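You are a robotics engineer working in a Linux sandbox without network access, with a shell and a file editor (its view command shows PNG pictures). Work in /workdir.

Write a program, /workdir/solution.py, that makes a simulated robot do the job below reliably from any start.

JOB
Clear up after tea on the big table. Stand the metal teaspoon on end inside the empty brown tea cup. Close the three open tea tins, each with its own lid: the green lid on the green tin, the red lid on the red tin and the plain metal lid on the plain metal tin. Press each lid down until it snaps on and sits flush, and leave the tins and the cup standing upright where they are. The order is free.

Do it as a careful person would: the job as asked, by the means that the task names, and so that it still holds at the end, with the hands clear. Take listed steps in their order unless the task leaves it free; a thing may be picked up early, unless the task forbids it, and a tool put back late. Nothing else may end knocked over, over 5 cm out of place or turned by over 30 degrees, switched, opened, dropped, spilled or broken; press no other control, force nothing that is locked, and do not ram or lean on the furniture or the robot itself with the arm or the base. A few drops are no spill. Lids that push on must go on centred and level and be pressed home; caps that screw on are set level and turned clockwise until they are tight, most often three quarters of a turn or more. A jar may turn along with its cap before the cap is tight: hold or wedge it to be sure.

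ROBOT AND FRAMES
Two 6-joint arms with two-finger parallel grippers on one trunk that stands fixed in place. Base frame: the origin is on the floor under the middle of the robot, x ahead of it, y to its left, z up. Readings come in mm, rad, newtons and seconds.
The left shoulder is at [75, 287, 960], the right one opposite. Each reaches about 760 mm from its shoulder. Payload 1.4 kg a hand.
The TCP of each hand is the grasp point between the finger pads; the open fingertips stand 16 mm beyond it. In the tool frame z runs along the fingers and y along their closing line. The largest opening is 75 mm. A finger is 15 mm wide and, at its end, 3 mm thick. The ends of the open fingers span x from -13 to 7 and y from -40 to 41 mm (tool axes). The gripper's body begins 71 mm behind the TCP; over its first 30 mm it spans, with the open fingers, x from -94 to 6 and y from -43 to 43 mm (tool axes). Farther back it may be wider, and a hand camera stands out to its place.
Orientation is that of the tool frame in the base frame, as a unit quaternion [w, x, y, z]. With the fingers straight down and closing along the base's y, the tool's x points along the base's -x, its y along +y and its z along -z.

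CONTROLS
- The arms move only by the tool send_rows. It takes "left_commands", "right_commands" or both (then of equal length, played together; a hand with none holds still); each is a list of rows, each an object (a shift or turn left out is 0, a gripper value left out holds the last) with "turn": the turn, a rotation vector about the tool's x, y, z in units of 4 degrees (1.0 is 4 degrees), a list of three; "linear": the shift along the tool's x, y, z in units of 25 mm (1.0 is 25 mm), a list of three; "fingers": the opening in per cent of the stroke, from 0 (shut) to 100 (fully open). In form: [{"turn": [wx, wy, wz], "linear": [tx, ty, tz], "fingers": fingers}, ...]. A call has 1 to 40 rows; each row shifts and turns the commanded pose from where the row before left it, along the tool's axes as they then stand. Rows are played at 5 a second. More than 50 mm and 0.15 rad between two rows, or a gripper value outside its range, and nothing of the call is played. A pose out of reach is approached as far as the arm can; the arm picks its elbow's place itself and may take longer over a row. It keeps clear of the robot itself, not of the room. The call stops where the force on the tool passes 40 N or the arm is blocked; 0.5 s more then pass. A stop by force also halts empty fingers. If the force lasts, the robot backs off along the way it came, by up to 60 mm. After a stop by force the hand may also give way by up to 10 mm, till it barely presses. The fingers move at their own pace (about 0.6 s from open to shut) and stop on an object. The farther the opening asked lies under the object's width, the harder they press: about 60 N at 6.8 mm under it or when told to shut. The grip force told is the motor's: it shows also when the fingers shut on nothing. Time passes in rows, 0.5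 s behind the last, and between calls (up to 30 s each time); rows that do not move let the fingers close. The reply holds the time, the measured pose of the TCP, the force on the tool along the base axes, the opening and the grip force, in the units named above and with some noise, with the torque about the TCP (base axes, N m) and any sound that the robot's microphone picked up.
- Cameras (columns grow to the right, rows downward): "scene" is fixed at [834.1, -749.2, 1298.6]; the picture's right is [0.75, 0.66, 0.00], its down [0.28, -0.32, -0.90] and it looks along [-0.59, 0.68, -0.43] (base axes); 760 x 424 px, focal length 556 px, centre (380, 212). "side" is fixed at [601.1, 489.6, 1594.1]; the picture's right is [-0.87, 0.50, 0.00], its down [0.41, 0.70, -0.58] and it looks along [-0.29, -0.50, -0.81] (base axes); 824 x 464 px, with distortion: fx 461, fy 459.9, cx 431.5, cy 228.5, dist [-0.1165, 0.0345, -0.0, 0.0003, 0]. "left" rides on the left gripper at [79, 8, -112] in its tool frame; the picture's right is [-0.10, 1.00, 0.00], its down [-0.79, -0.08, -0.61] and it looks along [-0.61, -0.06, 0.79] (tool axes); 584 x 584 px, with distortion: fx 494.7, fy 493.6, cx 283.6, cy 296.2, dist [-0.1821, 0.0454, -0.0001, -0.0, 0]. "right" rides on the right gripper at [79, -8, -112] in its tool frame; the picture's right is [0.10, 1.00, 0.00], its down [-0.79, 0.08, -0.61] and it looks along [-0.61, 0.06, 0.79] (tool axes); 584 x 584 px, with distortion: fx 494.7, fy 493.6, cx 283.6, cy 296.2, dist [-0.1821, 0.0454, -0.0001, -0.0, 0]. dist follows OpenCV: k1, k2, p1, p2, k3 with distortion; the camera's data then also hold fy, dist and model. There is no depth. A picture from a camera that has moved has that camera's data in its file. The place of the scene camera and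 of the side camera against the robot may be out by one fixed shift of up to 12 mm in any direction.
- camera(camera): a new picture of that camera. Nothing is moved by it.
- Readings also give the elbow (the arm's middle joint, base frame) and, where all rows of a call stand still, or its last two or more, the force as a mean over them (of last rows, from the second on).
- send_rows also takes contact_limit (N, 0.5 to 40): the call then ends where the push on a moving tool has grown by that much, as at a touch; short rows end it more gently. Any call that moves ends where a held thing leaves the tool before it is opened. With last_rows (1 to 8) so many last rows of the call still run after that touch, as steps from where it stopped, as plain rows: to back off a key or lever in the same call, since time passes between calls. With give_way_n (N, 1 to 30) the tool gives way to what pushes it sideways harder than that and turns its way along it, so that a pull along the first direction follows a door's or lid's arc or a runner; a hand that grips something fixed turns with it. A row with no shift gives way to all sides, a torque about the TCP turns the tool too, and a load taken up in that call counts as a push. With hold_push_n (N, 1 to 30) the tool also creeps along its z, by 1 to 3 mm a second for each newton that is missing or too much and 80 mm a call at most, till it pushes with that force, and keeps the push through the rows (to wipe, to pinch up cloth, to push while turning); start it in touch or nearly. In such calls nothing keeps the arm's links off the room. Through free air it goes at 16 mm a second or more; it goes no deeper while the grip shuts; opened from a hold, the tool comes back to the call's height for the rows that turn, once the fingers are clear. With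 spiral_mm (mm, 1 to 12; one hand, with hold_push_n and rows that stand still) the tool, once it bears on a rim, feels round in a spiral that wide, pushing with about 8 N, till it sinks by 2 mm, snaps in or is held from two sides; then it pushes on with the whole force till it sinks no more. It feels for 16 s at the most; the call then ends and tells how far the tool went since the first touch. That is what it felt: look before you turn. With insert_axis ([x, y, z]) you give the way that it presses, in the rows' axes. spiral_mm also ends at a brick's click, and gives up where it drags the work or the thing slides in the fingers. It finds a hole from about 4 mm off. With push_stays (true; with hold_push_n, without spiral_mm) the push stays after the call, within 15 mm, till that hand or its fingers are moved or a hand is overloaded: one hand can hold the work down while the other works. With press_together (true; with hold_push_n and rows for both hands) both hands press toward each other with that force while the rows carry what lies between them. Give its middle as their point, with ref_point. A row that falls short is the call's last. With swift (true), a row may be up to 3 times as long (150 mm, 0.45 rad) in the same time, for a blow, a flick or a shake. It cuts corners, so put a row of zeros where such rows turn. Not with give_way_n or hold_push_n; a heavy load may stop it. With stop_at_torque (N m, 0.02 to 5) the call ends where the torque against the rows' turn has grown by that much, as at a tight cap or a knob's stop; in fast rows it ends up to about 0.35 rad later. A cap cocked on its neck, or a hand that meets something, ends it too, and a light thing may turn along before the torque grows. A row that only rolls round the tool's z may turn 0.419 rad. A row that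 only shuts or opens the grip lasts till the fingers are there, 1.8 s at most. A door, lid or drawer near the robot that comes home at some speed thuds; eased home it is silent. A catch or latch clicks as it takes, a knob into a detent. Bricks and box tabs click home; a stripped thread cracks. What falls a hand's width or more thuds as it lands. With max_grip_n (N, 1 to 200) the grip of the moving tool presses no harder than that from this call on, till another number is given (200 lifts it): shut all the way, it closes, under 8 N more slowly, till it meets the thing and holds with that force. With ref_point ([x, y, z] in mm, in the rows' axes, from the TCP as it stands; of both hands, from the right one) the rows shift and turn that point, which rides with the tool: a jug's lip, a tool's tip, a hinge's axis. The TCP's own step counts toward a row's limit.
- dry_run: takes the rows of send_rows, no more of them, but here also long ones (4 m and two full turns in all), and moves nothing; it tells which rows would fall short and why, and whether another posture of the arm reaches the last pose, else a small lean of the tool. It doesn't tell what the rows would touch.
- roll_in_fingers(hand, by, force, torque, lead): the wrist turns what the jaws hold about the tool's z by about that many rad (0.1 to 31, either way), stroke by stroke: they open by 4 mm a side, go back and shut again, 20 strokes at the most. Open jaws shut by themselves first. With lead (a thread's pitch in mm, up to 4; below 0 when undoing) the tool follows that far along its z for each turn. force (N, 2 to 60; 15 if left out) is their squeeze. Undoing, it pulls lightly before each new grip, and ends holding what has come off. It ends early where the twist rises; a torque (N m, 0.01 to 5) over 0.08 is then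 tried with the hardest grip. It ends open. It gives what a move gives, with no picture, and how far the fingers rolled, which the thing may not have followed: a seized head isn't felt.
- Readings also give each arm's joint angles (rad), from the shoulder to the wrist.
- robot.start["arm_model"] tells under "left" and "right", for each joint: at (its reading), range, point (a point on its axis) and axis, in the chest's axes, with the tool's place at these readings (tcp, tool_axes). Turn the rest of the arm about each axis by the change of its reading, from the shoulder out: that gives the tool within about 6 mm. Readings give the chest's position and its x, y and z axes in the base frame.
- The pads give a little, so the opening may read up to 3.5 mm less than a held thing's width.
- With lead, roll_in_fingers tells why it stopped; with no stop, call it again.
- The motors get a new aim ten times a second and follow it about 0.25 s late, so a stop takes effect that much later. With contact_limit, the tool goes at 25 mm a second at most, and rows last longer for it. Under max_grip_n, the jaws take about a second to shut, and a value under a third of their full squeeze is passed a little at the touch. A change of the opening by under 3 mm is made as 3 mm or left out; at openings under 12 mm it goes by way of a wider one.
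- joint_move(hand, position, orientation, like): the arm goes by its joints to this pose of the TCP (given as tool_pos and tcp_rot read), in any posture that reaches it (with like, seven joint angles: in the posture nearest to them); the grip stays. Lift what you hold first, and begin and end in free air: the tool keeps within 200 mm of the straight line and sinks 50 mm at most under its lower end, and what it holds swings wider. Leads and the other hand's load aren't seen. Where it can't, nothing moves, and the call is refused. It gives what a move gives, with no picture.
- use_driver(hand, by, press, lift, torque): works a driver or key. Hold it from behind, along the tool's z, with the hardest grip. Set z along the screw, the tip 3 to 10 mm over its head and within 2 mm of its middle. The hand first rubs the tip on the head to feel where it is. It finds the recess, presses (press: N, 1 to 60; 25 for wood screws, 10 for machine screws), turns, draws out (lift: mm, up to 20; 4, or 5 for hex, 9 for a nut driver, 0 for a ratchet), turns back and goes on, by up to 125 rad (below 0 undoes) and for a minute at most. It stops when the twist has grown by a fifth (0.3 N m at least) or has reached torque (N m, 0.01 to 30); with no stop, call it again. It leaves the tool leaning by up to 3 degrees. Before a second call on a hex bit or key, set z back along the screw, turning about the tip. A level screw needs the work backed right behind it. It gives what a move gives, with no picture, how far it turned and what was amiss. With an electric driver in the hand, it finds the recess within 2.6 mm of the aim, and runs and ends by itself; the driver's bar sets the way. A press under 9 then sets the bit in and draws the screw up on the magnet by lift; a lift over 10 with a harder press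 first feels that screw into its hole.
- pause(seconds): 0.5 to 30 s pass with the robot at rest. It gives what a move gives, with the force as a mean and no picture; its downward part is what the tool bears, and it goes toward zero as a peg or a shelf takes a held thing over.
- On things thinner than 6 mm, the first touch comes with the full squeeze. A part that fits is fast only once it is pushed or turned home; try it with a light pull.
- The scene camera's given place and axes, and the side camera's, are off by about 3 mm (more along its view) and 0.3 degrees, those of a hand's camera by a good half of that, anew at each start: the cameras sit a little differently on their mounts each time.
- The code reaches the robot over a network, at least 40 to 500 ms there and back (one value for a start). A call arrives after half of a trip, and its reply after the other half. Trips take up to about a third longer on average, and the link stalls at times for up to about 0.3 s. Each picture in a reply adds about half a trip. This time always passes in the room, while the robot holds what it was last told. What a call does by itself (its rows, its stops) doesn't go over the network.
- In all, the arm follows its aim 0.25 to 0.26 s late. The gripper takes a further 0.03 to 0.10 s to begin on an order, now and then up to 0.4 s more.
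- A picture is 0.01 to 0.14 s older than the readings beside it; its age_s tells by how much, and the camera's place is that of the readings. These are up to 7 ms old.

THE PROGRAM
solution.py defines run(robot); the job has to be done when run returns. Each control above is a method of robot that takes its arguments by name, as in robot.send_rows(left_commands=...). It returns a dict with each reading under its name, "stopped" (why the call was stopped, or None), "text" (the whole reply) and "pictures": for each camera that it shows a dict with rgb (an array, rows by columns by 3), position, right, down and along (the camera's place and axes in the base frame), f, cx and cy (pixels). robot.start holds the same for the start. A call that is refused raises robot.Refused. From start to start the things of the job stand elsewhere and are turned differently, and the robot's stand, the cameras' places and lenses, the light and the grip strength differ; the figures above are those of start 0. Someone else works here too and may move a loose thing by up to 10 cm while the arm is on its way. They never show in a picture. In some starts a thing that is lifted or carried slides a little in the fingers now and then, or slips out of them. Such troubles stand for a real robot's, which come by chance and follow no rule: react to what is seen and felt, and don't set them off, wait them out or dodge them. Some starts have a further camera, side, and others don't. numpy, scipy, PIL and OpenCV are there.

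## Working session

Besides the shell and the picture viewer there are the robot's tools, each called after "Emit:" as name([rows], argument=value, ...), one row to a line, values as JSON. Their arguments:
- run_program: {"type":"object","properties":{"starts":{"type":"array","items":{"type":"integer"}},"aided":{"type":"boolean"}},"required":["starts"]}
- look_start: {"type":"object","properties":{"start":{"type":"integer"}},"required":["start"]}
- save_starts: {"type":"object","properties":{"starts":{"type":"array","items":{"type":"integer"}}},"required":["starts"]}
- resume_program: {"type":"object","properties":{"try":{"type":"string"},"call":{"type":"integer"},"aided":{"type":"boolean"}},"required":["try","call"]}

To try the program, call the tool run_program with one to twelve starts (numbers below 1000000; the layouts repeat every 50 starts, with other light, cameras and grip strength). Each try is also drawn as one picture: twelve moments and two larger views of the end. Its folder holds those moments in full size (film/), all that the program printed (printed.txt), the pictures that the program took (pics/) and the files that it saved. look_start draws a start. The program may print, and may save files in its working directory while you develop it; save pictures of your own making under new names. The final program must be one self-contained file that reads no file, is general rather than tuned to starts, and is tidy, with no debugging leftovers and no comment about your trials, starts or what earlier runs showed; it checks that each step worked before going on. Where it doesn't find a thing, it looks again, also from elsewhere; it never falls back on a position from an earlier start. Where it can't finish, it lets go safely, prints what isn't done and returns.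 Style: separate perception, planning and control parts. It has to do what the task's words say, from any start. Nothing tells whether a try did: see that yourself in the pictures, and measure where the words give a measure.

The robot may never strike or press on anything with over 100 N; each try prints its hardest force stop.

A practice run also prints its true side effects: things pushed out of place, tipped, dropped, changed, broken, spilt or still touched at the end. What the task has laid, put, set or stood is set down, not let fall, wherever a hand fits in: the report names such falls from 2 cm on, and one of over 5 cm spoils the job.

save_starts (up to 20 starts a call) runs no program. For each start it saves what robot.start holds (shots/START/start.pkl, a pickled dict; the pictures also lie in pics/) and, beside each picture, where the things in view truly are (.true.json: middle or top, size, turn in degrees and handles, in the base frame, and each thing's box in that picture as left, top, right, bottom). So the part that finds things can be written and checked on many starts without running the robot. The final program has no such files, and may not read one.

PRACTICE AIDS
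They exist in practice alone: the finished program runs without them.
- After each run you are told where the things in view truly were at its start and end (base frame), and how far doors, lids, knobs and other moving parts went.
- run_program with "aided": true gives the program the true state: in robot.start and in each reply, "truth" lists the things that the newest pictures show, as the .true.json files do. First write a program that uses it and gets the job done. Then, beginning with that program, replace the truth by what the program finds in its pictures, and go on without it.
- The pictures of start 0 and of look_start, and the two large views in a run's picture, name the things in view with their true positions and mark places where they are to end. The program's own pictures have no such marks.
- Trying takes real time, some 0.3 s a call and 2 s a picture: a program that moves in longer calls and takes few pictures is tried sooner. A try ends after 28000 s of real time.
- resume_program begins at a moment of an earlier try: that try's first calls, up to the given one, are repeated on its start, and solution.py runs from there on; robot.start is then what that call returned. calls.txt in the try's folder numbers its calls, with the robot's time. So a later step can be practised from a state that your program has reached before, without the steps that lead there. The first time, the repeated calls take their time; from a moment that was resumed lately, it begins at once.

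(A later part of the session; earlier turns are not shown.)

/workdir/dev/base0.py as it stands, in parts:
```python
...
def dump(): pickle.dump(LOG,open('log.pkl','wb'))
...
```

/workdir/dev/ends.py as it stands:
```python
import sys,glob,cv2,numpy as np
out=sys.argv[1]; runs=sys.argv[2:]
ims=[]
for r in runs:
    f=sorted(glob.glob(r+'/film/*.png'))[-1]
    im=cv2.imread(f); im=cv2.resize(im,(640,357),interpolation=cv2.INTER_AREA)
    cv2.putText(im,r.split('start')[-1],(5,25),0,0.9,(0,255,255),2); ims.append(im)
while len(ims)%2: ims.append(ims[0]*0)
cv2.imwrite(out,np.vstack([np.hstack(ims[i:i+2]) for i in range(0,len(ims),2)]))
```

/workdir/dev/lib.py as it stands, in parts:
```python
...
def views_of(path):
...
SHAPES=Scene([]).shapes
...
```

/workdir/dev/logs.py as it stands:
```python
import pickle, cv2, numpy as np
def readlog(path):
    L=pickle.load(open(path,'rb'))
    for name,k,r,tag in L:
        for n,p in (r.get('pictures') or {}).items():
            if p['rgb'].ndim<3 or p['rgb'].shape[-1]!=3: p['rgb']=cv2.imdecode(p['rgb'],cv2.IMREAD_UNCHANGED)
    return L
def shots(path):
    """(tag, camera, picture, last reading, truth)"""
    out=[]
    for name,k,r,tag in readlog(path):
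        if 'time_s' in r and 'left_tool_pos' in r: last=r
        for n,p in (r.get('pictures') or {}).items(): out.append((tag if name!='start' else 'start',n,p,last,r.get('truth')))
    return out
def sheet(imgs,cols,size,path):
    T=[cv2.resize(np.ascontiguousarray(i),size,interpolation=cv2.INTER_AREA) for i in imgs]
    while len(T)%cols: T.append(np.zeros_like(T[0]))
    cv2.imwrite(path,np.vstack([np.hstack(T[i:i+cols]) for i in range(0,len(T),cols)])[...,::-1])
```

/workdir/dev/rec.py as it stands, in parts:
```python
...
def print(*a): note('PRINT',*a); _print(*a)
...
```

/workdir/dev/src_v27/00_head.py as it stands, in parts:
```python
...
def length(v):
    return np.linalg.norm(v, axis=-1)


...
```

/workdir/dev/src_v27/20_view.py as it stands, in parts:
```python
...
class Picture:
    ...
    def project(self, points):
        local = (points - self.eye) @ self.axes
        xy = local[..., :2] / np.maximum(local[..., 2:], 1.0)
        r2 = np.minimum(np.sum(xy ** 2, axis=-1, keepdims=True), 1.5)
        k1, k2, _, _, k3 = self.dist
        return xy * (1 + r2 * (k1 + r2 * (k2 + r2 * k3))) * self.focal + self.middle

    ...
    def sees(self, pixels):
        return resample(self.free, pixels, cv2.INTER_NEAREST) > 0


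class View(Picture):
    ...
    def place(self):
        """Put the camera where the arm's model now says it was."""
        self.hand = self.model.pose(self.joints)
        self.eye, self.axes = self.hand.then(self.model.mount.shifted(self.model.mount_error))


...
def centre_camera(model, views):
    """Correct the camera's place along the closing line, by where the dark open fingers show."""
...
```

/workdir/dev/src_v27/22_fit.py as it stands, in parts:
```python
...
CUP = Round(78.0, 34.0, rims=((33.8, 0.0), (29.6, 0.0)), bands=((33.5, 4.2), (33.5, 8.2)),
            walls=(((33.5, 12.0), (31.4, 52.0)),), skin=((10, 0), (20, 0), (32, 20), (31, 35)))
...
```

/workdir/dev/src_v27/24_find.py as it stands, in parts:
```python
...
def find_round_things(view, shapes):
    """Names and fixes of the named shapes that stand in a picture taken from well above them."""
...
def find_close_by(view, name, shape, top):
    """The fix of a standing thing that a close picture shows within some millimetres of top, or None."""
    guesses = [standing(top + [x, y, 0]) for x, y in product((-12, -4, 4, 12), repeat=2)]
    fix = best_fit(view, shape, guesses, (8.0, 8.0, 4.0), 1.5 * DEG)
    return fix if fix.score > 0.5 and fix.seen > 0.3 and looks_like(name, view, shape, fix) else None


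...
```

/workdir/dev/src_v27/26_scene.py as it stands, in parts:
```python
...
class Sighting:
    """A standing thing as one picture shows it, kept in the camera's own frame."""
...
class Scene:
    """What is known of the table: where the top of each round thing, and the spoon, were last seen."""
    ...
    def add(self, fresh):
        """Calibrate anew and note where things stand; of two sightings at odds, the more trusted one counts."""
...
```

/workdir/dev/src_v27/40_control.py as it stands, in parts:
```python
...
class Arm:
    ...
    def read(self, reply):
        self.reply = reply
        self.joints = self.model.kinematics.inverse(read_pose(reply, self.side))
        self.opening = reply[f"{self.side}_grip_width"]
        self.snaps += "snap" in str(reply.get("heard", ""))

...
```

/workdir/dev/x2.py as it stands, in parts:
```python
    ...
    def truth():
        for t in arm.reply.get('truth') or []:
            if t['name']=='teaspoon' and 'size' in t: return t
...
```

Emit:
run_program(starts=[40,41,42,43,44,45,46,47,48,49], aided=false)

```text
start 40: the program ran to its end; ended at 339 s after 170 calls; force stops 0; side effects: none; picture: runs/030_start40/film.png
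truly, at the start (base frame, mm): tea caddy middle [466.0, -318.0, 794.0], turned -139.0 degrees; tea caddy middle [460.0, 35.0, 794.0], turned 86.0 degrees; tea tin middle [454.0, -156.0, 805.0], turned 94.0 degrees; teaspoon middle [389.0, -64.0, 747.0], turned -166.0 degrees; brown tea cup middle [424.0, 212.0, 779.0], turned 111.0 degrees; tea caddy lid middle [350.0, 90.0, 754.0], turned 90.0 degrees; tea tin lid middle [340.0, -170.0, 754.0], turned 90.0 degrees; tea caddy lid middle [350.0, -290.0, 754.0], turned 90.0 degrees; coffee mill crank middle [640.0, 202.0, 907.0], turned to -0.0 degrees (shut 0.0, open 360.0); takoyaki griddle switch middle [561.0, -390.0, 770.0], turned to -0.0 degrees (shut 0.0, open 20.0); sesame mortar middle [630.0, 40.0, 772.0], turned 90.0 degrees; green tea cup middle [600.0, -110.0, 779.0], turned 90.0 degrees
truly, at the end (base frame, mm): tea caddy middle [464.0, -316.0, 794.0], turned -143.0 degrees; tea caddy middle [453.0, 34.0, 794.0], turned 86.0 degrees; tea tin middle [452.0, -157.0, 805.0], turned 94.0 degrees; teaspoon middle [423.0, 194.0, 805.0], turned 88.0 degrees; brown tea cup middle [424.0, 212.0, 779.0], turned 111.0 degrees; tea caddy lid middle [464.0, -316.0, 839.0], turned 125.0 degrees; tea tin lid middle [452.0, -157.0, 861.0], turned 85.0 degrees; takoyaki griddle switch middle [561.0, -390.0, 770.0], turned to -0.0 degrees (shut 0.0, open 20.0); pickle press middle [630.0, 530.0, 848.0], turned -90.0 degrees; portable gas stove gas pointer middle [568.0, -686.0, 765.0], turned to -0.0 degrees (shut 0.0, open 60.0)
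truly, parts that move: coffee mill crank turns from 0 (shut) to 360 (open) degrees: -0 at the start, -0 to -0 on the way, -0 at the end; takoyaki griddle switch turns from 0 (shut) to 20 (open) degrees: -0 at the start, -0 to -0 on the way, -0 at the end; coffee mill drawer slides from 0 (shut) to 70 (open) mm: -0 at the start, -0 to -0 on the way, -0 at the end; pickle press spindle slides from 0 (shut) to 121 (open) mm: 0 at the start, 0 to 0 on the way, 0 at the end; pickle press plate slides from 0 (shut) to 25 (open) mm: -0 at the start, -0 to -0 on the way, -0 at the end; pickle press screw turns from 0 (shut) to 2160 (open) degrees: 0 at the start, 0 to 0 on the way, 0 at the end; portable gas stove cartridge lever slides from 0 (shut) to 30 (open) mm: 0 at the start, 0 to 0 on the way, 0 at the end; portable gas stove gas pointer turns from 0 (shut) to 60 (open) degrees: -0 at the start, -0 to -0 on the way, -0 at the end
all done

start 41: the program ran to its end; ended at 462 s after 229 calls; force stops 0; side effects: none; picture: runs/030_start41/film.png
truly, at the start (base frame, mm): tea caddy middle [595.0, -314.0, 794.0], turned 168.0 degrees; tea caddy middle [564.0, 58.0, 794.0], turned 73.0 degrees; tea tin middle [587.0, -82.0, 805.0], turned 53.0 degrees; teaspoon middle [409.0, -32.0, 747.0], turned 116.0 degrees; brown tea cup middle [471.0, 261.0, 779.0], turned 155.0 degrees; tea caddy lid middle [450.0, 90.0, 754.0], turned 90.0 degrees; tea caddy lid middle [450.0, -290.0, 754.0], turned 90.0 degrees; tea tin lid middle [440.0, -170.0, 754.0], turned 90.0 degrees
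truly, at the end (base frame, mm): tea caddy middle [590.0, -311.0, 794.0], turned 165.0 degrees; tea caddy middle [557.0, 61.0, 794.0], turned 70.0 degrees; tea tin middle [586.0, -82.0, 805.0], turned 53.0 degrees; teaspoon middle [478.0, 286.0, 810.0], turned -97.0 degrees; brown tea cup middle [471.0, 261.0, 779.0], turned 155.0 degrees; tea caddy lid middle [590.0, -311.0, 839.0], turned 92.0 degrees; kitchen timer start key middle [466.0, 809.0, 930.0], slid to -0.0 (shut 0.0, open 3.0); kitchen timer middle [500.0, 785.0, 915.0], turned -180.0 degrees; kitchen timer seconds key middle [500.0, 809.0, 930.0], slid to -0.0 (shut 0.0, open 3.0)
truly, parts that move: coffee mill crank turns from 0 (shut) to 360 (open) degrees: -0 at the start, -0 to -0 on the way, -0 at the end; coffee mill drawer slides from 0 (shut) to 70 (open) mm: -0 at the start, -0 to -0 on the way, -0 at the end; pickle press screw turns from 0 (shut) to 2160 (open) degrees: 0 at the start, 0 to 0 on the way, 0 at the end; pickle press spindle slides from 0 (shut) to 121 (open) mm: 0 at the start, 0 to 0 on the way, 0 at the end; pickle press plate slides from 0 (shut) to 25 (open) mm: -0 at the start, -0 to -0 on the way, -0 at the end; kitchen timer start key slides from 0 (shut) to 3 (open) mm: -0 at the start, -0 to -0 on the way, -0 at the end; kitchen timer seconds key slides from 0 (shut) to 3 (open) mm: -0 at the start, -0 to -0 on the way, -0 at the end; takoyaki griddle switch turns from 0 (shut) to 20 (open) degrees: -0 at the start, -0 to -0 on the way, -0 at the end
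spoon: the spoon is not where it was
spoon: stopped in row 6 (left hand): the held thing left the tool; the commanded pose is now the measured one
all done

start 42: the program ran to its end; ended at 327 s after 164 calls; force stops 0; side effects: none; picture: runs/030_start42/film.png
truly, at the start (base frame, mm): tea caddy middle [483.0, -134.0, 794.0], turned -66.0 degrees; tea caddy middle [450.0, 157.0, 794.0], turned 85.0 degrees; tea tin middle [450.0, 19.0, 805.0], turned 152.0 degrees; teaspoon middle [309.0, 58.0, 747.0], turned 105.0 degrees; brown tea cup middle [487.0, 309.0, 779.0], turned -83.0 degrees; tea caddy lid middle [350.0, 190.0, 754.0], turned 90.0 degrees; tea tin lid middle [340.0, -70.0, 754.0], turned 90.0 degrees; tea caddy lid middle [350.0, -190.0, 754.0], turned 90.0 degrees; coffee mill crank middle [640.0, 302.0, 907.0], turned to -0.0 degrees (shut 0.0, open 360.0); portable gas stove cartridge lever middle [556.0, -633.0, 785.0], slid to 0.0 (shut 0.0, open 30.0); takoyaki griddle switch middle [561.0, -290.0, 770.0], turned to -0.0 degrees (shut 0.0, open 20.0); sesame mortar middle [630.0, 140.0, 772.0], turned 90.0 degrees; green tea cup middle [600.0, -10.0, 779.0], turned 90.0 degrees; pestle middle [630.0, 246.0, 753.0], turned 91.0 degrees; portable stove knob middle [556.0, -710.0, 783.0], turned to 0.0 degrees (shut 0.0, open 150.0)
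truly, at the end (base frame, mm): tea caddy middle [479.0, -135.0, 794.0], turned -65.0 degrees; tea caddy middle [445.0, 158.0, 794.0], turned 84.0 degrees; tea tin middle [448.0, 18.0, 805.0], turned 152.0 degrees; teaspoon middle [493.0, 286.0, 809.0], turned 99.0 degrees; brown tea cup middle [487.0, 309.0, 779.0], turned -83.0 degrees; tea caddy lid middle [445.0, 158.0, 839.0], turned 98.0 degrees; pickle press screw middle [630.0, 621.0, 980.0], turned to 0.0 degrees (shut 0.0, open 2160.0); portable gas stove cartridge lever middle [556.0, -633.0, 785.0], slid to 0.0 (shut 0.0, open 30.0); takoyaki griddle switch middle [561.0, -290.0, 770.0], turned to -0.0 degrees (shut 0.0, open 20.0); tea caddy lid middle [479.0, -135.0, 839.0], turned 71.0 degrees; pickle press spindle middle [630.0, 630.0, 947.0], slid to 0.0 (shut 0.0, open 121.0); coffee mill crank middle [640.0, 302.0, 907.0], turned to -0.0 degrees (shut 0.0, open 360.0); pickle press plate middle [630.0, 630.0, 875.0], slid to -0.0 (shut 0.0, open 25.0); coffee mill middle [640.0, 360.0, 808.0], turned -90.0 degrees; coffee mill drawer middle [631.0, 360.0, 765.0], slid to -0.0 (shut 0.0, open 70.0)
truly, parts that move: coffee mill crank turns from 0 (shut) to 360 (open) degrees: -0 at the start, -0 to -0 on the way, -0 at the end; portable gas stove cartridge lever slides from 0 (shut) to 30 (open) mm: 0 at the start, 0 to 0 on the way, 0 at the end; takoyaki griddle switch turns from 0 (shut) to 20 (open) degrees: -0 at the start, -0 to -0 on the way, -0 at the end; portable stove knob turns from 0 (shut) to 150 (open) degrees: 0 at the start, 0 to 0 on the way, 0 at the end; coffee mill drawer slides from 0 (shut) to 70 (open) mm: -0 at the start, -0 to -0 on the way, -0 at the end; pickle press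 screw turns from 0 (shut) to 2160 (open) degrees: 0 at the start, 0 to 0 on the way, 0 at the end; pickle press spindle slides from 0 (shut) to 121 (open) mm: 0 at the start, 0 to 0 on the way, 0 at the end; pickle press plate slides from 0 (shut) to 25 (open) mm: -0 at the start, -0 to -0 on the way, -0 at the end
all done

start 43: the program ran to its end; ended at 402 s after 188 calls; force stops 0; side effects: none; picture: runs/030_start43/film.png
truly, at the start (base frame, mm): tea caddy middle [453.0, -282.0, 794.0], turned -2.0 degrees; tea caddy middle [473.0, 63.0, 794.0], turned 112.0 degrees; tea tin middle [502.0, -128.0, 805.0], turned 174.0 degrees; teaspoon middle [338.0, -52.0, 747.0], turned -165.0 degrees; brown tea cup middle [453.0, 316.0, 779.0], turned 130.0 degrees; tea caddy lid middle [350.0, 90.0, 754.0], turned 90.0 degrees; tea caddy lid middle [350.0, -290.0, 754.0], turned 90.0 degrees; tea tin lid middle [340.0, -170.0, 754.0], turned 90.0 degrees; coffee mill crank middle [640.0, 202.0, 907.0], turned to -0.0 degrees (shut 0.0, open 360.0); takoyaki griddle switch middle [561.0, -390.0, 770.0], turned to -0.0 degrees (shut 0.0, open 20.0); sesame mortar middle [630.0, 40.0, 772.0], turned 90.0 degrees; green tea cup middle [600.0, -110.0, 779.0], turned 90.0 degrees; pestle middle [630.0, 146.0, 753.0], turned 91.0 degrees
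truly, at the end (base frame, mm): tea caddy middle [453.0, -284.0, 794.0], turned 5.0 degrees; tea caddy middle [469.0, 65.0, 794.0], turned 108.0 degrees; tea tin middle [501.0, -128.0, 805.0], turned 174.0 degrees; teaspoon middle [453.0, 300.0, 806.0], turned 71.0 degrees; brown tea cup middle [453.0, 317.0, 779.0], turned 130.0 degrees; tea caddy lid middle [453.0, -284.0, 839.0], turned 68.0 degrees; kitchen timer middle [400.0, 785.0, 915.0], turned -180.0 degrees; pickle press screw middle [630.0, 521.0, 980.0], turned to 0.0 degrees (shut 0.0, open 2160.0); takoyaki griddle switch middle [561.0, -390.0, 770.0], turned to -0.0 degrees (shut 0.0, open 20.0); pickle press spindle middle [630.0, 530.0, 947.0], slid to 0.0 (shut 0.0, open 121.0); pickle press plate middle [630.0, 530.0, 875.0], slid to -0.0 (shut 0.0, open 25.0); tea tin lid middle [501.0, -128.0, 861.0], turned 86.0 degrees; pickle press middle [630.0, 530.0, 848.0], turned -90.0 degrees
truly, parts that move: coffee mill crank turns from 0 (shut) to 360 (open) degrees: -0 at the start, -0 to -0 on the way, -0 at the end; takoyaki griddle switch turns from 0 (shut) to 20 (open) degrees: -0 at the start, -0 to -0 on the way, -0 at the end; coffee mill drawer slides from 0 (shut) to 70 (open) mm: -0 at the start, -0 to -0 on the way, -0 at the end; pickle press screw turns from 0 (shut) to 2160 (open) degrees: 0 at the start, 0 to 0 on the way, 0 at the end; pickle press spindle slides from 0 (shut) to 121 (open) mm: 0 at the start, 0 to 0 on the way, 0 at the end; pickle press plate slides from 0 (shut) to 25 (open) mm: -0 at the start, -0 to -0 on the way, -0 at the end; kitchen timer seconds key slides from 0 (shut) to 3 (open) mm: -0 at the start, -0 to -0 on the way, -0 at the end; kitchen timer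 minute key slides from 0 (shut) to 3 (open) mm: -0 at the start, -0 to -0 on the way, -0 at the end
spoon: the spoon is not where it was
all done

start 44: the program ran to its end; ended at 372 s after 192 calls; force stops 0; side effects: none; picture: runs/030_start44/film.png
truly, at the start (base frame, mm): tea caddy middle [516.0, -324.0, 794.0], turned -123.0 degrees; tea caddy middle [505.0, 73.0, 794.0], turned -125.0 degrees; tea tin middle [494.0, -116.0, 805.0], turned 66.0 degrees; teaspoon middle [367.0, -51.0, 747.0], turned -108.0 degrees; brown tea cup middle [485.0, 185.0, 779.0], turned -16.0 degrees; tea caddy lid middle [400.0, 90.0, 754.0], turned 90.0 degrees; tea tin lid middle [390.0, -170.0, 754.0], turned 90.0 degrees; tea caddy lid middle [400.0, -290.0, 754.0], turned 90.0 degrees
truly, at the end (base frame, mm): tea caddy middle [515.0, -322.0, 794.0], turned -131.0 degrees; tea caddy middle [501.0, 73.0, 794.0], turned -122.0 degrees; tea tin middle [493.0, -116.0, 805.0], turned 66.0 degrees; teaspoon middle [481.0, 162.0, 809.0], turned 90.0 degrees; brown tea cup middle [485.0, 185.0, 779.0], turned -16.0 degrees; tea caddy lid middle [515.0, -322.0, 839.0], turned 85.0 degrees; kitchen timer middle [450.0, 785.0, 915.0], turned -180.0 degrees; kitchen timer start key middle [416.0, 809.0, 930.0], slid to -0.0 (shut 0.0, open 3.0); kitchen timer seconds key middle [450.0, 809.0, 930.0], slid to -0.0 (shut 0.0, open 3.0); takoyaki griddle switch middle [611.0, -390.0, 770.0], turned to -0.0 degrees (shut 0.0, open 20.0); tea tin lid middle [493.0, -116.0, 861.0], turned 94.0 degrees; pickle press screw middle [680.0, 521.0, 980.0], turned to 0.0 degrees (shut 0.0, open 2160.0); kitchen timer minute key middle [484.0, 809.0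, 930.0], slid to -0.0 (shut 0.0, open 3.0); pickle press spindle middle [680.0, 530.0, 947.0], slid to 0.0 (shut 0.0, open 121.0)
truly, parts that move: takoyaki griddle switch turns from 0 (shut) to 20 (open) degrees: -0 at the start, -0 to -0 on the way, -0 at the end; coffee mill crank turns from 0 (shut) to 360 (open) degrees: -0 at the start, -0 to -0 on the way, -0 at the end; coffee mill drawer slides from 0 (shut) to 70 (open) mm: -0 at the start, -0 to -0 on the way, -0 at the end; pickle press screw turns from 0 (shut) to 2160 (open) degrees: 0 at the start, 0 to 0 on the way, 0 at the end; pickle press spindle slides from 0 (shut) to 121 (open) mm: 0 at the start, 0 to 0 on the way, 0 at the end; pickle press plate slides from 0 (shut) to 25 (open) mm: -0 at the start, -0 to -0 on the way, -0 at the end; kitchen timer start key slides from 0 (shut) to 3 (open) mm: -0 at the start, -0 to -0 on the way, -0 at the end; kitchen timer seconds key slides from 0 (shut) to 3 (open) mm: -0 at the start, -0 to -0 on the way, -0 at the end
spoon: stopped in row 4 (left hand): the held thing left the tool; the commanded pose is now the measured one
all done

start 45: the program ran to its end; ended at 377 s after 175 calls; force stops 0; side effects: none; picture: runs/030_start45/film.png
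truly, at the start (base frame, mm): tea caddy middle [451.0, -182.0, 794.0], turned -62.0 degrees; tea caddy middle [453.0, 105.0, 794.0], turned 29.0 degrees; tea tin middle [491.0, -42.0, 805.0], turned 9.0 degrees; teaspoon middle [322.0, 18.0, 747.0], turned -109.0 degrees; brown tea cup middle [522.0, 285.0, 779.0], turned 96.0 degrees; tea caddy lid middle [350.0, 140.0, 754.0], turned 90.0 degrees; tea tin lid middle [340.0, -120.0, 754.0], turned 90.0 degrees; tea caddy lid middle [350.0, -240.0, 754.0], turned 90.0 degrees; takoyaki griddle switch middle [561.0, -340.0, 770.0], turned to -0.0 degrees (shut 0.0, open 20.0); coffee mill crank middle [640.0, 252.0, 907.0], turned to -0.0 degrees (shut 0.0, open 360.0); portable gas stove cartridge lever middle [556.0, -683.0, 785.0], slid to 0.0 (shut 0.0, open 30.0); green tea cup middle [600.0, -60.0, 779.0], turned 90.0 degrees; sesame mortar middle [630.0, 90.0, 772.0], turned 90.0 degrees
truly, at the end (base frame, mm): tea caddy middle [444.0, -183.0, 794.0], turned -59.0 degrees; tea caddy middle [444.0, 110.0, 794.0], turned 20.0 degrees; tea tin middle [490.0, -42.0, 805.0], turned 9.0 degrees; teaspoon middle [530.0, 262.0, 809.0], turned 102.0 degrees; brown tea cup middle [522.0, 285.0, 779.0], turned 96.0 degrees; tea caddy lid middle [444.0, -183.0, 839.0], turned 69.0 degrees; takoyaki griddle switch middle [561.0, -340.0, 770.0], turned to -0.0 degrees (shut 0.0, open 20.0); tea caddy lid middle [444.0, 110.0, 839.0], turned 107.0 degrees; portable gas stove cartridge lever middle [556.0, -683.0, 785.0], slid to 0.0 (shut 0.0, open 30.0); coffee mill crank middle [640.0, 252.0, 907.0], turned to -0.0 degrees (shut 0.0, open 360.0); pickle press middle [630.0, 580.0, 848.0], turned -90.0 degrees
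truly, parts that move: takoyaki griddle switch turns from 0 (shut) to 20 (open) degrees: -0 at the start, -0 to -0 on the way, -0 at the end; coffee mill crank turns from 0 (shut) to 360 (open) degrees: -0 at the start, -0 to -0 on the way, -0 at the end; portable gas stove cartridge lever slides from 0 (shut) to 30 (open) mm: 0 at the start, 0 to 0 on the way, 0 at the end; coffee mill drawer slides from 0 (shut) to 70 (open) mm: -0 at the start, -0 to -0 on the way, -0 at the end; pickle press screw turns from 0 (shut) to 2160 (open) degrees: 0 at the start, 0 to 0 on the way, 0 at the end; pickle press plate slides from 0 (shut) to 25 (open) mm: -0 at the start, -0 to -0 on the way, -0 at the end; toaster browning dial turns from 0 (shut) to 250 (open) degrees: 100 at the start, 100 to 100 on the way, 100 at the end; pickle press spindle slides from 0 (shut) to 121 (open) mm: 0 at the start, 0 to 0 on the way, 0 at the end
all done

start 46: the program ran to its end; ended at 1180 s after 570 calls; force stops 0; side effects: none; picture: runs/030_start46/film.png
truly, at the start (base frame, mm): tea caddy middle [560.0, -148.0, 794.0], turned -78.0 degrees; tea caddy middle [546.0, 135.0, 794.0], turned 15.0 degrees; tea tin middle [585.0, 26.0, 805.0], turned 27.0 degrees; teaspoon middle [435.0, 13.0, 747.0], turned -41.0 degrees; brown tea cup middle [546.0, 350.0, 779.0], turned -17.0 degrees; tea caddy lid middle [450.0, 140.0, 754.0], turned 90.0 degrees; tea caddy lid middle [450.0, -240.0, 754.0], turned 90.0 degrees; tea tin lid middle [440.0, -120.0, 754.0], turned 90.0 degrees
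truly, at the end (base frame, mm): tea caddy middle [554.0, -148.0, 794.0], turned -76.0 degrees; tea caddy middle [546.0, 138.0, 794.0], turned 10.0 degrees; tea tin middle [585.0, 27.0, 805.0], turned 27.0 degrees; teaspoon middle [547.0, 373.0, 811.0], turned -63.0 degrees; brown tea cup middle [546.0, 350.0, 779.0], turned -17.0 degrees; tea caddy lid middle [546.0, 138.0, 839.0], turned 82.0 degrees; tea caddy lid middle [554.0, -148.0, 839.0], turned 89.0 degrees
truly, parts that move: coffee mill crank turns from 0 (shut) to 360 (open) degrees: -0 at the start, -0 to -0 on the way, -0 at the end; coffee mill drawer slides from 0 (shut) to 70 (open) mm: -0 at the start, -0 to -0 on the way, -0 at the end; pickle press screw turns from 0 (shut) to 2160 (open) degrees: 0 at the start, 0 to 0 on the way, 0 at the end; pickle press spindle slides from 0 (shut) to 121 (open) mm: 0 at the start, 0 to 0 on the way, 0 at the end; pickle press plate slides from 0 (shut) to 25 (open) mm: -0 at the start, -0 to -0 on the way, -0 at the end; takoyaki griddle switch turns from 0 (shut) to 20 (open) degrees: -0 at the start, -0 to -0 on the way, -0 at the end; toaster browning dial turns from 0 (shut) to 250 (open) degrees: 100 at the start, 100 to 100 on the way, 100 at the end
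spoon: the spoon is not where it was
spoon: the spoon is not seen in the cup
spoon: not found: spoon
spoon: not found: spoon
spoon: not found: spoon
spoon: not found: spoon
spoon: not found: spoon
spoon: not found: spoon
spoon: not found: spoon
not done: spoon

start 47: the program ran to its end; ended at 360 s after 177 calls; force stops 0; side effects: none; picture: runs/030_start47/film.png
truly, at the start (base frame, mm): tea caddy middle [550.0, -285.0, 794.0], turned 101.0 degrees; tea caddy middle [539.0, 142.0, 794.0], turned 86.0 degrees; tea tin middle [568.0, -98.0, 805.0], turned -179.0 degrees; teaspoon middle [429.0, -34.0, 747.0], turned 120.0 degrees; brown tea cup middle [434.0, 229.0, 779.0], turned -50.0 degrees; tea caddy lid middle [450.0, 90.0, 754.0], turned 90.0 degrees; tea caddy lid middle [450.0, -290.0, 754.0], turned 90.0 degrees; tea tin lid middle [440.0, -170.0, 754.0], turned 90.0 degrees
truly, at the end (base frame, mm): tea caddy middle [547.0, -286.0, 794.0], turned 100.0 degrees; tea caddy middle [529.0, 145.0, 794.0], turned 82.0 degrees; tea tin middle [567.0, -98.0, 805.0], turned -179.0 degrees; teaspoon middle [435.0, 251.0, 807.0], turned -105.0 degrees; brown tea cup middle [434.0, 229.0, 779.0], turned -50.0 degrees; tea caddy lid middle [547.0, -286.0, 839.0], turned 89.0 degrees; tea caddy lid middle [529.0, 145.0, 839.0], turned 38.0 degrees
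truly, parts that move: coffee mill crank turns from 0 (shut) to 360 (open) degrees: -0 at the start, -0 to -0 on the way, -0 at the end; coffee mill drawer slides from 0 (shut) to 70 (open) mm: -0 at the start, -0 to -0 on the way, -0 at the end; pickle press screw turns from 0 (shut) to 2160 (open) degrees: 0 at the start, 0 to 0 on the way, 0 at the end; pickle press spindle slides from 0 (shut) to 121 (open) mm: 0 at the start, 0 to 0 on the way, 0 at the end; pickle press plate slides from 0 (shut) to 25 (open) mm: -0 at the start, -0 to -0 on the way, -0 at the end; takoyaki griddle switch turns from 0 (shut) to 20 (open) degrees: -0 at the start, -0 to -0 on the way, -0 at the end
all done

start 48: the program ran to its end; ended at 299 s after 163 calls; force stops 0; side effects: none; picture: runs/030_start48/film.png
truly, at the start (base frame, mm): tea caddy middle [537.0, -345.0, 794.0], turned -76.0 degrees; tea caddy middle [510.0, 50.0, 794.0], turned 54.0 degrees; tea tin middle [530.0, -88.0, 805.0], turned -8.0 degrees; teaspoon middle [396.0, -58.0, 747.0], turned 17.0 degrees; brown tea cup middle [424.0, 190.0, 779.0], turned 38.0 degrees; tea caddy lid middle [400.0, 90.0, 754.0], turned 90.0 degrees; tea caddy lid middle [400.0, -290.0, 754.0], turned 90.0 degrees; tea tin lid middle [390.0, -170.0, 754.0], turned 90.0 degrees
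truly, at the end (base frame, mm): tea caddy middle [534.0, -342.0, 794.0], turned -83.0 degrees; tea caddy middle [506.0, 47.0, 794.0], turned 56.0 degrees; tea tin middle [528.0, -88.0, 805.0], turned -8.0 degrees; teaspoon middle [419.0, 167.0, 808.0], turned 63.0 degrees; brown tea cup middle [424.0, 190.0, 779.0], turned 38.0 degrees; tea caddy lid middle [534.0, -342.0, 839.0], turned 82.0 degrees; kitchen timer middle [450.0, 785.0, 915.0], turned -180.0 degrees; kitchen timer start key middle [416.0, 809.0, 930.0], slid to -0.0 (shut 0.0, open 3.0); kitchen timer seconds key middle [450.0, 809.0, 930.0], slid to -0.0 (shut 0.0, open 3.0); takoyaki griddle switch middle [611.0, -390.0, 770.0], turned to -0.0 degrees (shut 0.0, open 20.0); pickle press screw middle [680.0, 521.0, 980.0], turned to 0.0 degrees (shut 0.0, open 2160.0); kitchen timer minute key middle [484.0, 809.0, 930.0], slid to -0.0 (shut 0.0, open 3.0); pickle press spindle middle [680.0, 530.0, 947.0], slid to 0.0 (shut 0.0, open 121.0); pickle press plate middle [680.0, 530.0, 875.0], slid to -0.0 (shut 0.0, open 25.0)
truly, parts that move: takoyaki griddle switch turns from 0 (shut) to 20 (open) degrees: -0 at the start, -0 to -0 on the way, -0 at the end; coffee mill crank turns from 0 (shut) to 360 (open) degrees: -0 at the start, -0 to -0 on the way, -0 at the end; coffee mill drawer slides from 0 (shut) to 70 (open) mm: -0 at the start, -0 to -0 on the way, -0 at the end; pickle press screw turns from 0 (shut) to 2160 (open) degrees: 0 at the start, 0 to 0 on the way, 0 at the end; pickle press spindle slides from 0 (shut) to 121 (open) mm: 0 at the start, 0 to 0 on the way, 0 at the end; pickle press plate slides from 0 (shut) to 25 (open) mm: -0 at the start, -0 to -0 on the way, -0 at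 the end; kitchen timer start key slides from 0 (shut) to 3 (open) mm: -0 at the start, -0 to -0 on the way, -0 at the end; kitchen timer seconds key slides from 0 (shut) to 3 (open) mm: -0 at the start, -0 to -0 on the way, -0 at the end
spoon: the spoon is not where it was
all done

start 49: the program ran to its end; ended at 393 s after 191 calls; force stops 0; side effects: none; picture: runs/030_start49/film.png
truly, at the start (base frame, mm): tea caddy middle [530.0, -272.0, 794.0], turned 178.0 degrees; tea caddy middle [497.0, 30.0, 794.0], turned -66.0 degrees; tea tin middle [541.0, -167.0, 805.0], turned 161.0 degrees; teaspoon middle [394.0, -43.0, 747.0], turned -89.0 degrees; brown tea cup middle [380.0, 208.0, 779.0], turned 52.0 degrees; tea caddy lid middle [400.0, 90.0, 754.0], turned 90.0 degrees; tea tin lid middle [390.0, -170.0, 754.0], turned 90.0 degrees; tea caddy lid middle [400.0, -290.0, 754.0], turned 90.0 degrees
truly, at the end (base frame, mm): tea caddy middle [527.0, -272.0, 794.0], turned 179.0 degrees; tea caddy middle [492.0, 33.0, 794.0], turned -72.0 degrees; tea tin middle [540.0, -167.0, 805.0], turned 161.0 degrees; teaspoon middle [373.0, 185.0, 809.0], turned 74.0 degrees; brown tea cup middle [380.0, 208.0, 779.0], turned 52.0 degrees; tea caddy lid middle [527.0, -272.0, 839.0], turned 93.0 degrees; kitchen timer middle [450.0, 785.0, 915.0], turned -180.0 degrees; kitchen timer start key middle [416.0, 809.0, 930.0], slid to -0.0 (shut 0.0, open 3.0); kitchen timer seconds key middle [450.0, 809.0, 930.0], slid to -0.0 (shut 0.0, open 3.0); tea tin lid middle [540.0, -167.0, 861.0], turned 54.0 degrees; takoyaki griddle switch middle [611.0, -390.0, 770.0], turned to -0.0 degrees (shut 0.0, open 20.0); pickle press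 screw middle [680.0, 521.0, 980.0], turned to 0.0 degrees (shut 0.0, open 2160.0); kitchen timer minute key middle [484.0, 809.0, 930.0], slid to -0.0 (shut 0.0, open 3.0); pickle press spindle middle [680.0, 530.0, 947.0], slid to 0.0 (shut 0.0, open 121.0); pickle press plate middle [680.0, 530.0, 875.0], slid to -0.0 (shut 0.0, open 25.0)
truly, parts that move: takoyaki griddle switch turns from 0 (shut) to 20 (open) degrees: -0 at the start, -0 to -0 on the way, -0 at the end; coffee mill crank turns from 0 (shut) to 360 (open) degrees: -0 at the start, -0 to -0 on the way, -0 at the end; coffee mill drawer slides from 0 (shut) to 70 (open) mm: -0 at the start, -0 to -0 on the way, -0 at the end; pickle press screw turns from 0 (shut) to 2160 (open) degrees: 0 at the start, 0 to 0 on the way, 0 at the end; pickle press spindle slides from 0 (shut) to 121 (open) mm: 0 at the start, 0 to 0 on the way, 0 at the end; pickle press plate slides from 0 (shut) to 25 (open) mm: -0 at the start, -0 to -0 on the way, -0 at the end; kitchen timer start key slides from 0 (shut) to 3 (open) mm: -0 at the start, -0 to -0 on the way, -0 at the end; kitchen timer seconds key slides from 0 (shut) to 3 (open) mm: -0 at the start, -0 to -0 on the way, -0 at the end
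spoon: the spoon is not where it was
all done
```

```bash
cd /workdir && cmp solution.py dev/final_v27.py && echo same; python dev/ends.py /tmp/e1.png runs/030_start4[0-5]; python dev/ends.py /tmp/e2.png runs/030_start4[6-9]; grep -n camera runs/030_start46/calls.txt | awk '{printf "%s@%s ", $1, $2}' | sed 's/[0-9]*://g' | cut -c1-900; echo; ls runs/030_start46/pics/*scene.png; cat runs/030_start46/pics/$(ls runs/030_start46/pics | grep left.json | sed -n 20p) | head -c 700
```

```text
same
5@5.7 7@9.5 9@12.3 11@15.5 15@23.8 17@27.5 19@30.4 21@33.3 23@49.2 26@56.9 31@65.2 35@73.5 37@76.4 53@99.4 56@111.2 59@119.3 64@127.7 68@135.4 70@138.3 86@161.2 88@167.8 91@175.3 97@184.9 101@193.1 104@197.2 118@217.8 120@224.4 122@232.0 123@233.3 126@240.0 132@252.3 134@260.1 135@261.4 138@268.1 149@291.3 157@304.4 159@311.9 160@313.3 167@325.0 169@328.7 171@331.6 173@334.4 177@342.8 179@346.4 181@349.3 183@352.2 187@366.5 189@370.2 191@373.0 193@375.9 197@383.6 199@387.3 201@390.2 203@393.1 207@408.6 209@412.2 211@415.5 213@418.2 217@428.6 219@432.2 221@435.7 225@449.9 227@453.6 229@456.4 231@459.3 235@467.6 237@471.3 239@474.2 241@477.1 245@491.0 247@494.7 249@497.6 251@500.4 255@508.2 257@511.9 259@514.7 261@517.6 265@532.5 267@536.2 269@539.5 271@542.1 275@552.5 277@556.2 279@559.6 283@574.1 285@577.8 287@580.7 289@583.6 293@591.9 295@595.6 297@598.5 299@601.3 303@615.4 305@619.1 30

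runs/030_start46/pics/000_scene.png
runs/030_start46/pics/149_scene.png
runs/030_start46/pics/163_scene.png
runs/030_start46/pics/179_scene.png
{"position": [324.4, 116.4, 858.1], "right": [0.7174, 0.6964, 0.0183], "down": [0.3148, -0.3474, 0.8833], "along": [0.6215, -0.6279, -0.4685], "f": 494.7, "cx": 283.6, "cy": 296.2, "fy": 493.6, "dist": [-0.1821, 0.0454, -0.0001, -0.0, 0], "model": "radial", "age_s": 0.047}
```

View /tmp/e1.png

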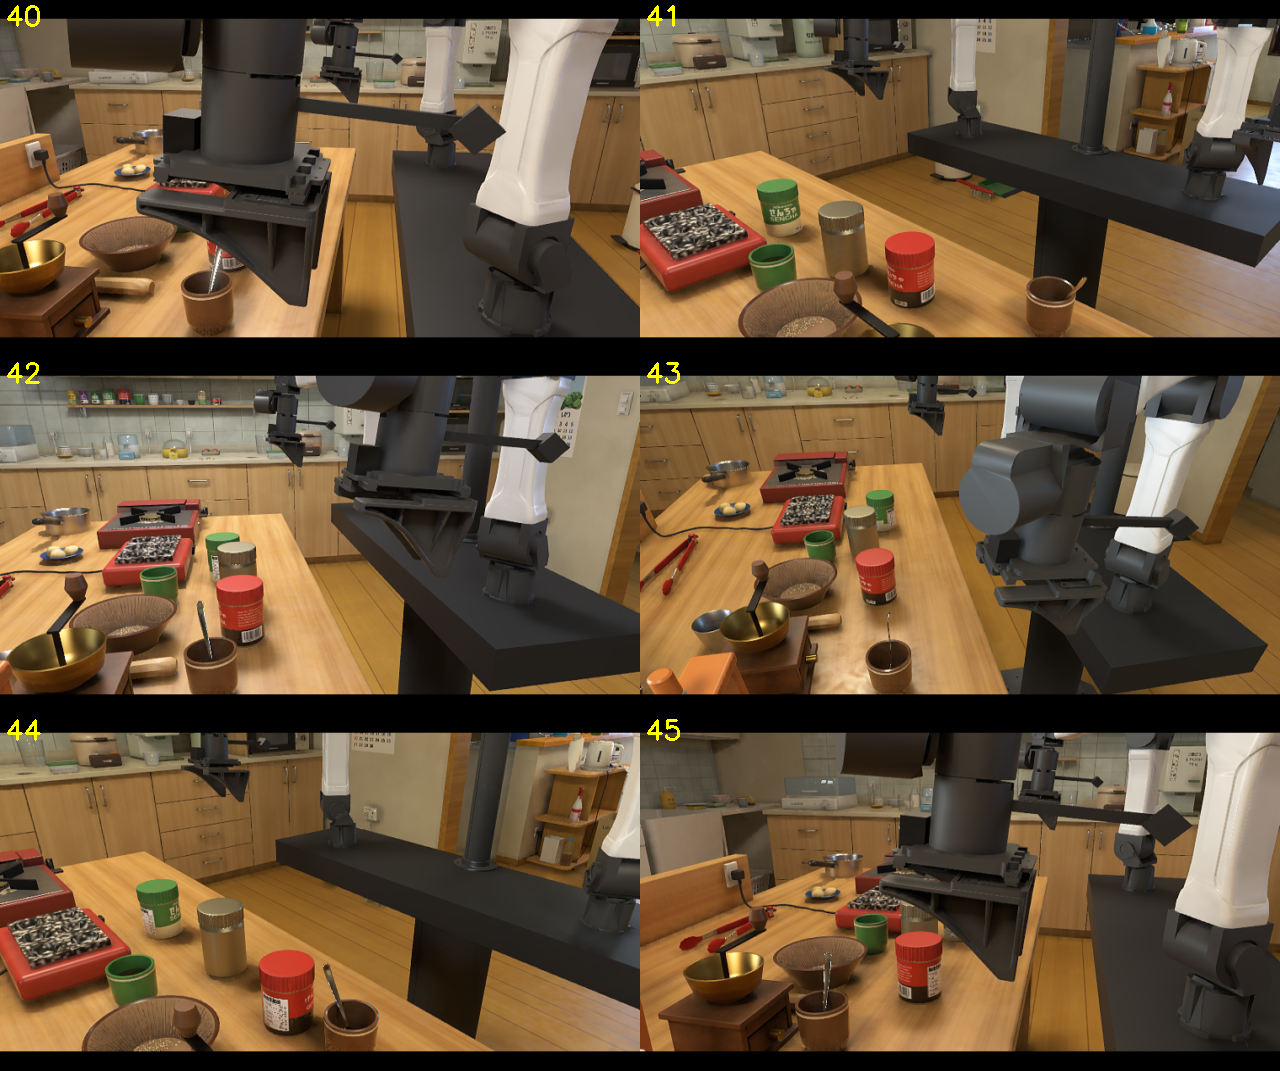

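View /tmp/e2.png

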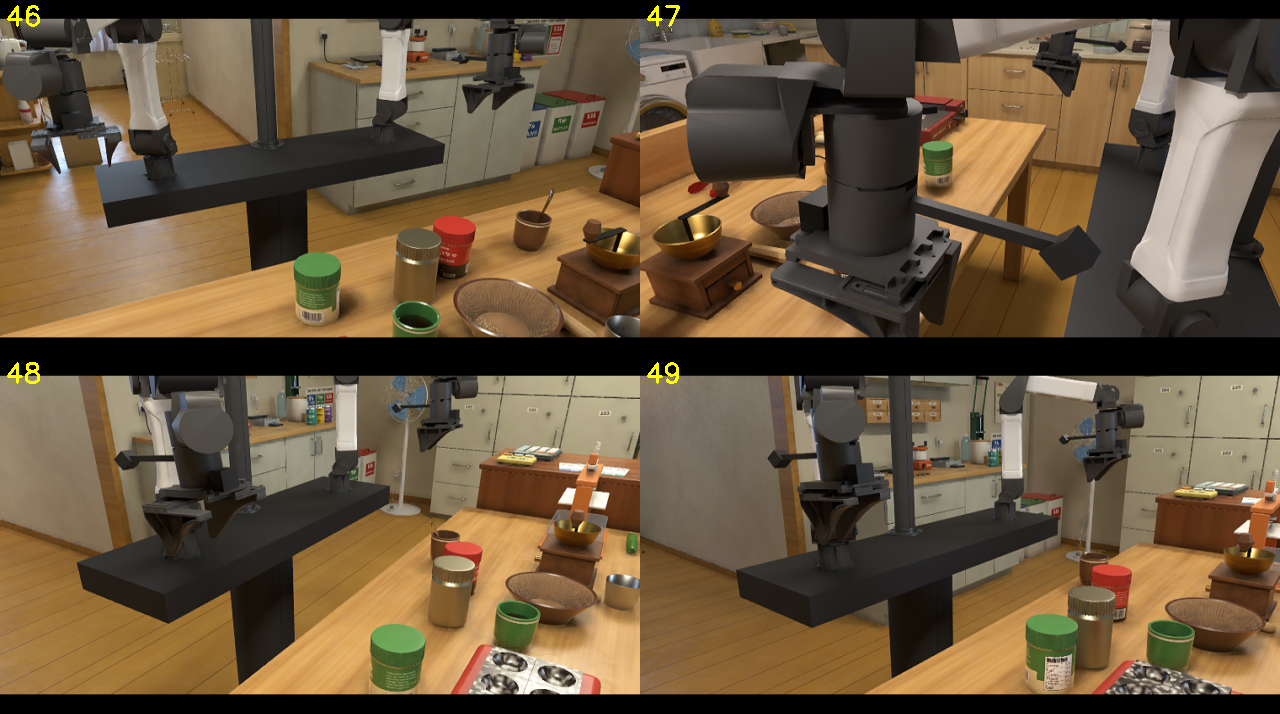

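```bash
cd /workdir && ls runs/030_start46/pics/*.png | xargs -n1 basename | sed -n '34,52p' | paste -s; python - <<'E'
import glob,cv2,numpy as np,os
fs=sorted(glob.glob('/workdir/runs/030_start46/pics/*.png'))
k=[i for i,f in enumerate(fs) if f.endswith('179_scene.png')][0]
I=[]
for f in fs[k+1:k+7]:
    im=cv2.imread(f); cv2.putText(im,os.path.basename(f),(5,575),0,0.9,(0,255,255),2); I.append(cv2.resize(im,(480,480),interpolation=cv2.INTER_AREA))
cv2.imwrite('/tmp/s.png',np.vstack([np.hstack(I[:3]),np.hstack(I[3:])]))
E
```

```text
152_left.png	159_left.png	162_left.png	163_scene.png	166_left.png	179_scene.png	187_left.png	190_left.png	191_left.png	198_left.png	201_left.png	203_left.png	205_left.png	209_right.png	212_right.png	214_right.png	216_right.png	221_left.png	223_left.png
```

View /tmp/s.png

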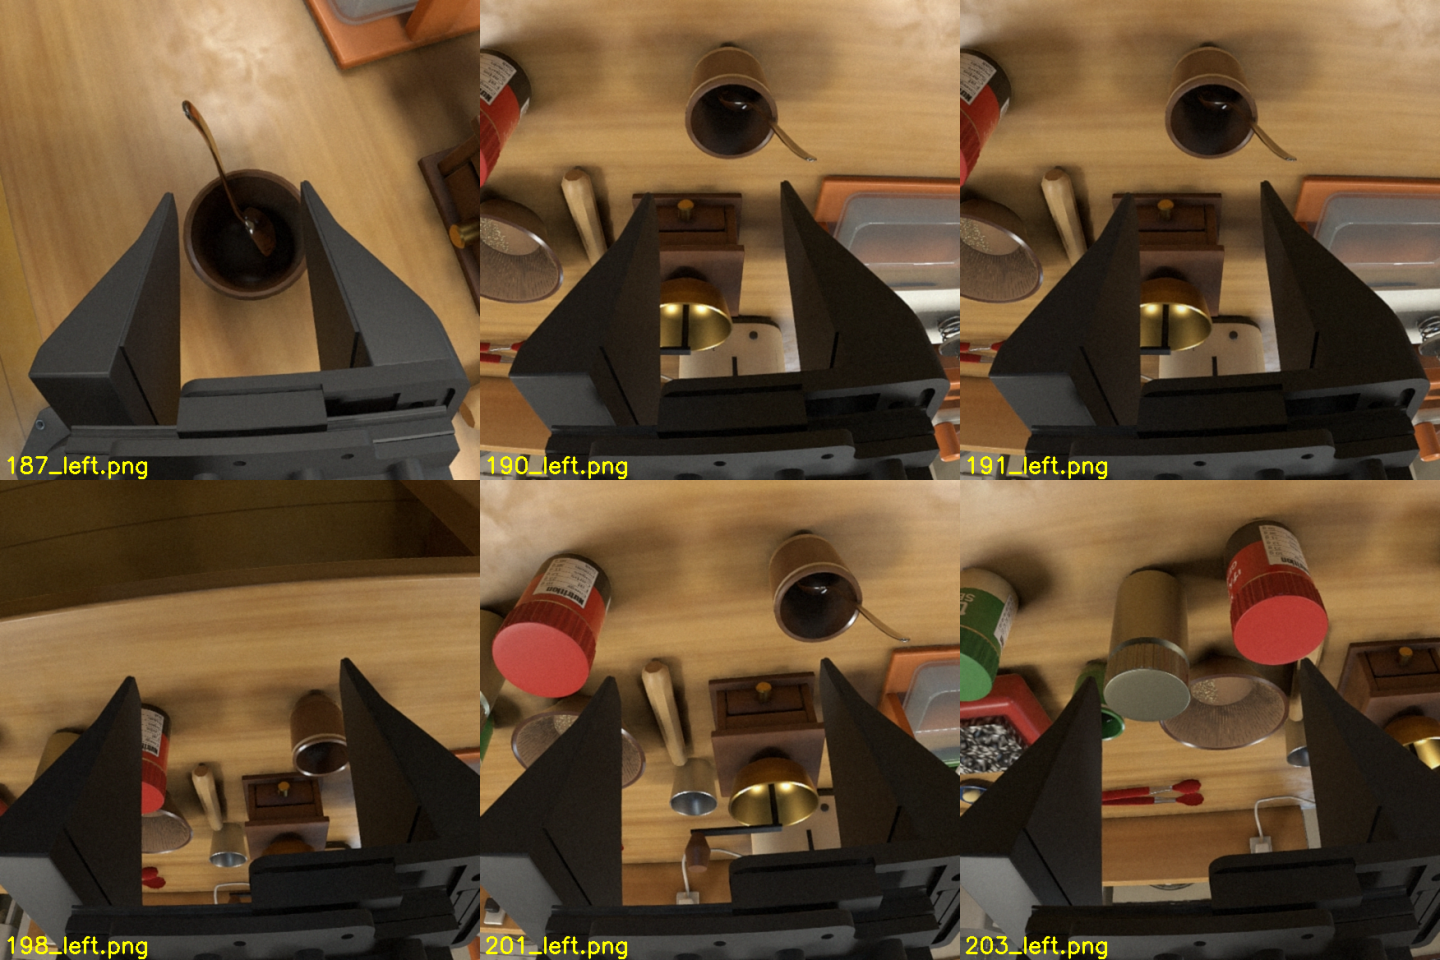

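```bash
cd /workdir && cat > dev/t65.py <<'E'
exec(open('/workdir/dev/lib.py').read())
part=int(sys.argv[1]); out=[]
runs=sorted(sum((glob.glob(f'runs/{n}*') for n in ('029','028','025','023','019','014')),[]))[part::2]
for run in runs:
    if run.endswith('023_start71'): continue
    M,V=views_of(run+'/log.pkl')
    for n in M: centre_camera(M[n],[v for v in V[:8] if v.arm==n])
    sc=Scene(list(M.values())); sc.add([Sighting(n,v,SHAPES[n],f) for v in V[:8] for n,f in find_round_things(v,SHAPES)])
    for i,v in enumerate(V):
        v.place(); P=sc.places['cup']
        if (P-v.eye)@v.axes[:,2]<60 or v.eye[2]<900 or not v.sees(v.project(P[None]+[[0,0,0],[20,0,0],[-20,0,0]])).any(): continue
        s=v.truth.get('spoon'); op=v.last[v.arm+'_grip_width']
        if op<20: continue
        pos=bool(s and s['centre'][2]>795 and length(np.array(s['centre'][:2])-P[:2])<50)
        if not pos and i<8 and i%4!=1: continue
        c=find_close_by(v,'cup',CUP,P)
        if c is None:
            if pos: print(run,i,'no cup')
            continue
        out.append(dict(run=run[5:],i=i,pos=pos,png=cv2.imencode('.png',v.rgb)[1],eye=v.eye,axes=v.axes,focal=v.focal,middle=v.middle,dist=v.dist,free=cv2.imencode('.png',v.free)[1],cup=c.pos,op=op))
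    pickle.dump(out,open(f'/tmp/cup{part}.pkl','wb'))
print(len(out),sum(o['pos'] for o in out))
E
export OMP_NUM_THREADS=1 OPENBLAS_NUM_THREADS=1; (timeout 570 python dev/t65.py 0 & timeout 570 python dev/t65.py 1 & wait) 2>&1 | tail -20
```

```text
154 38
204 46
```

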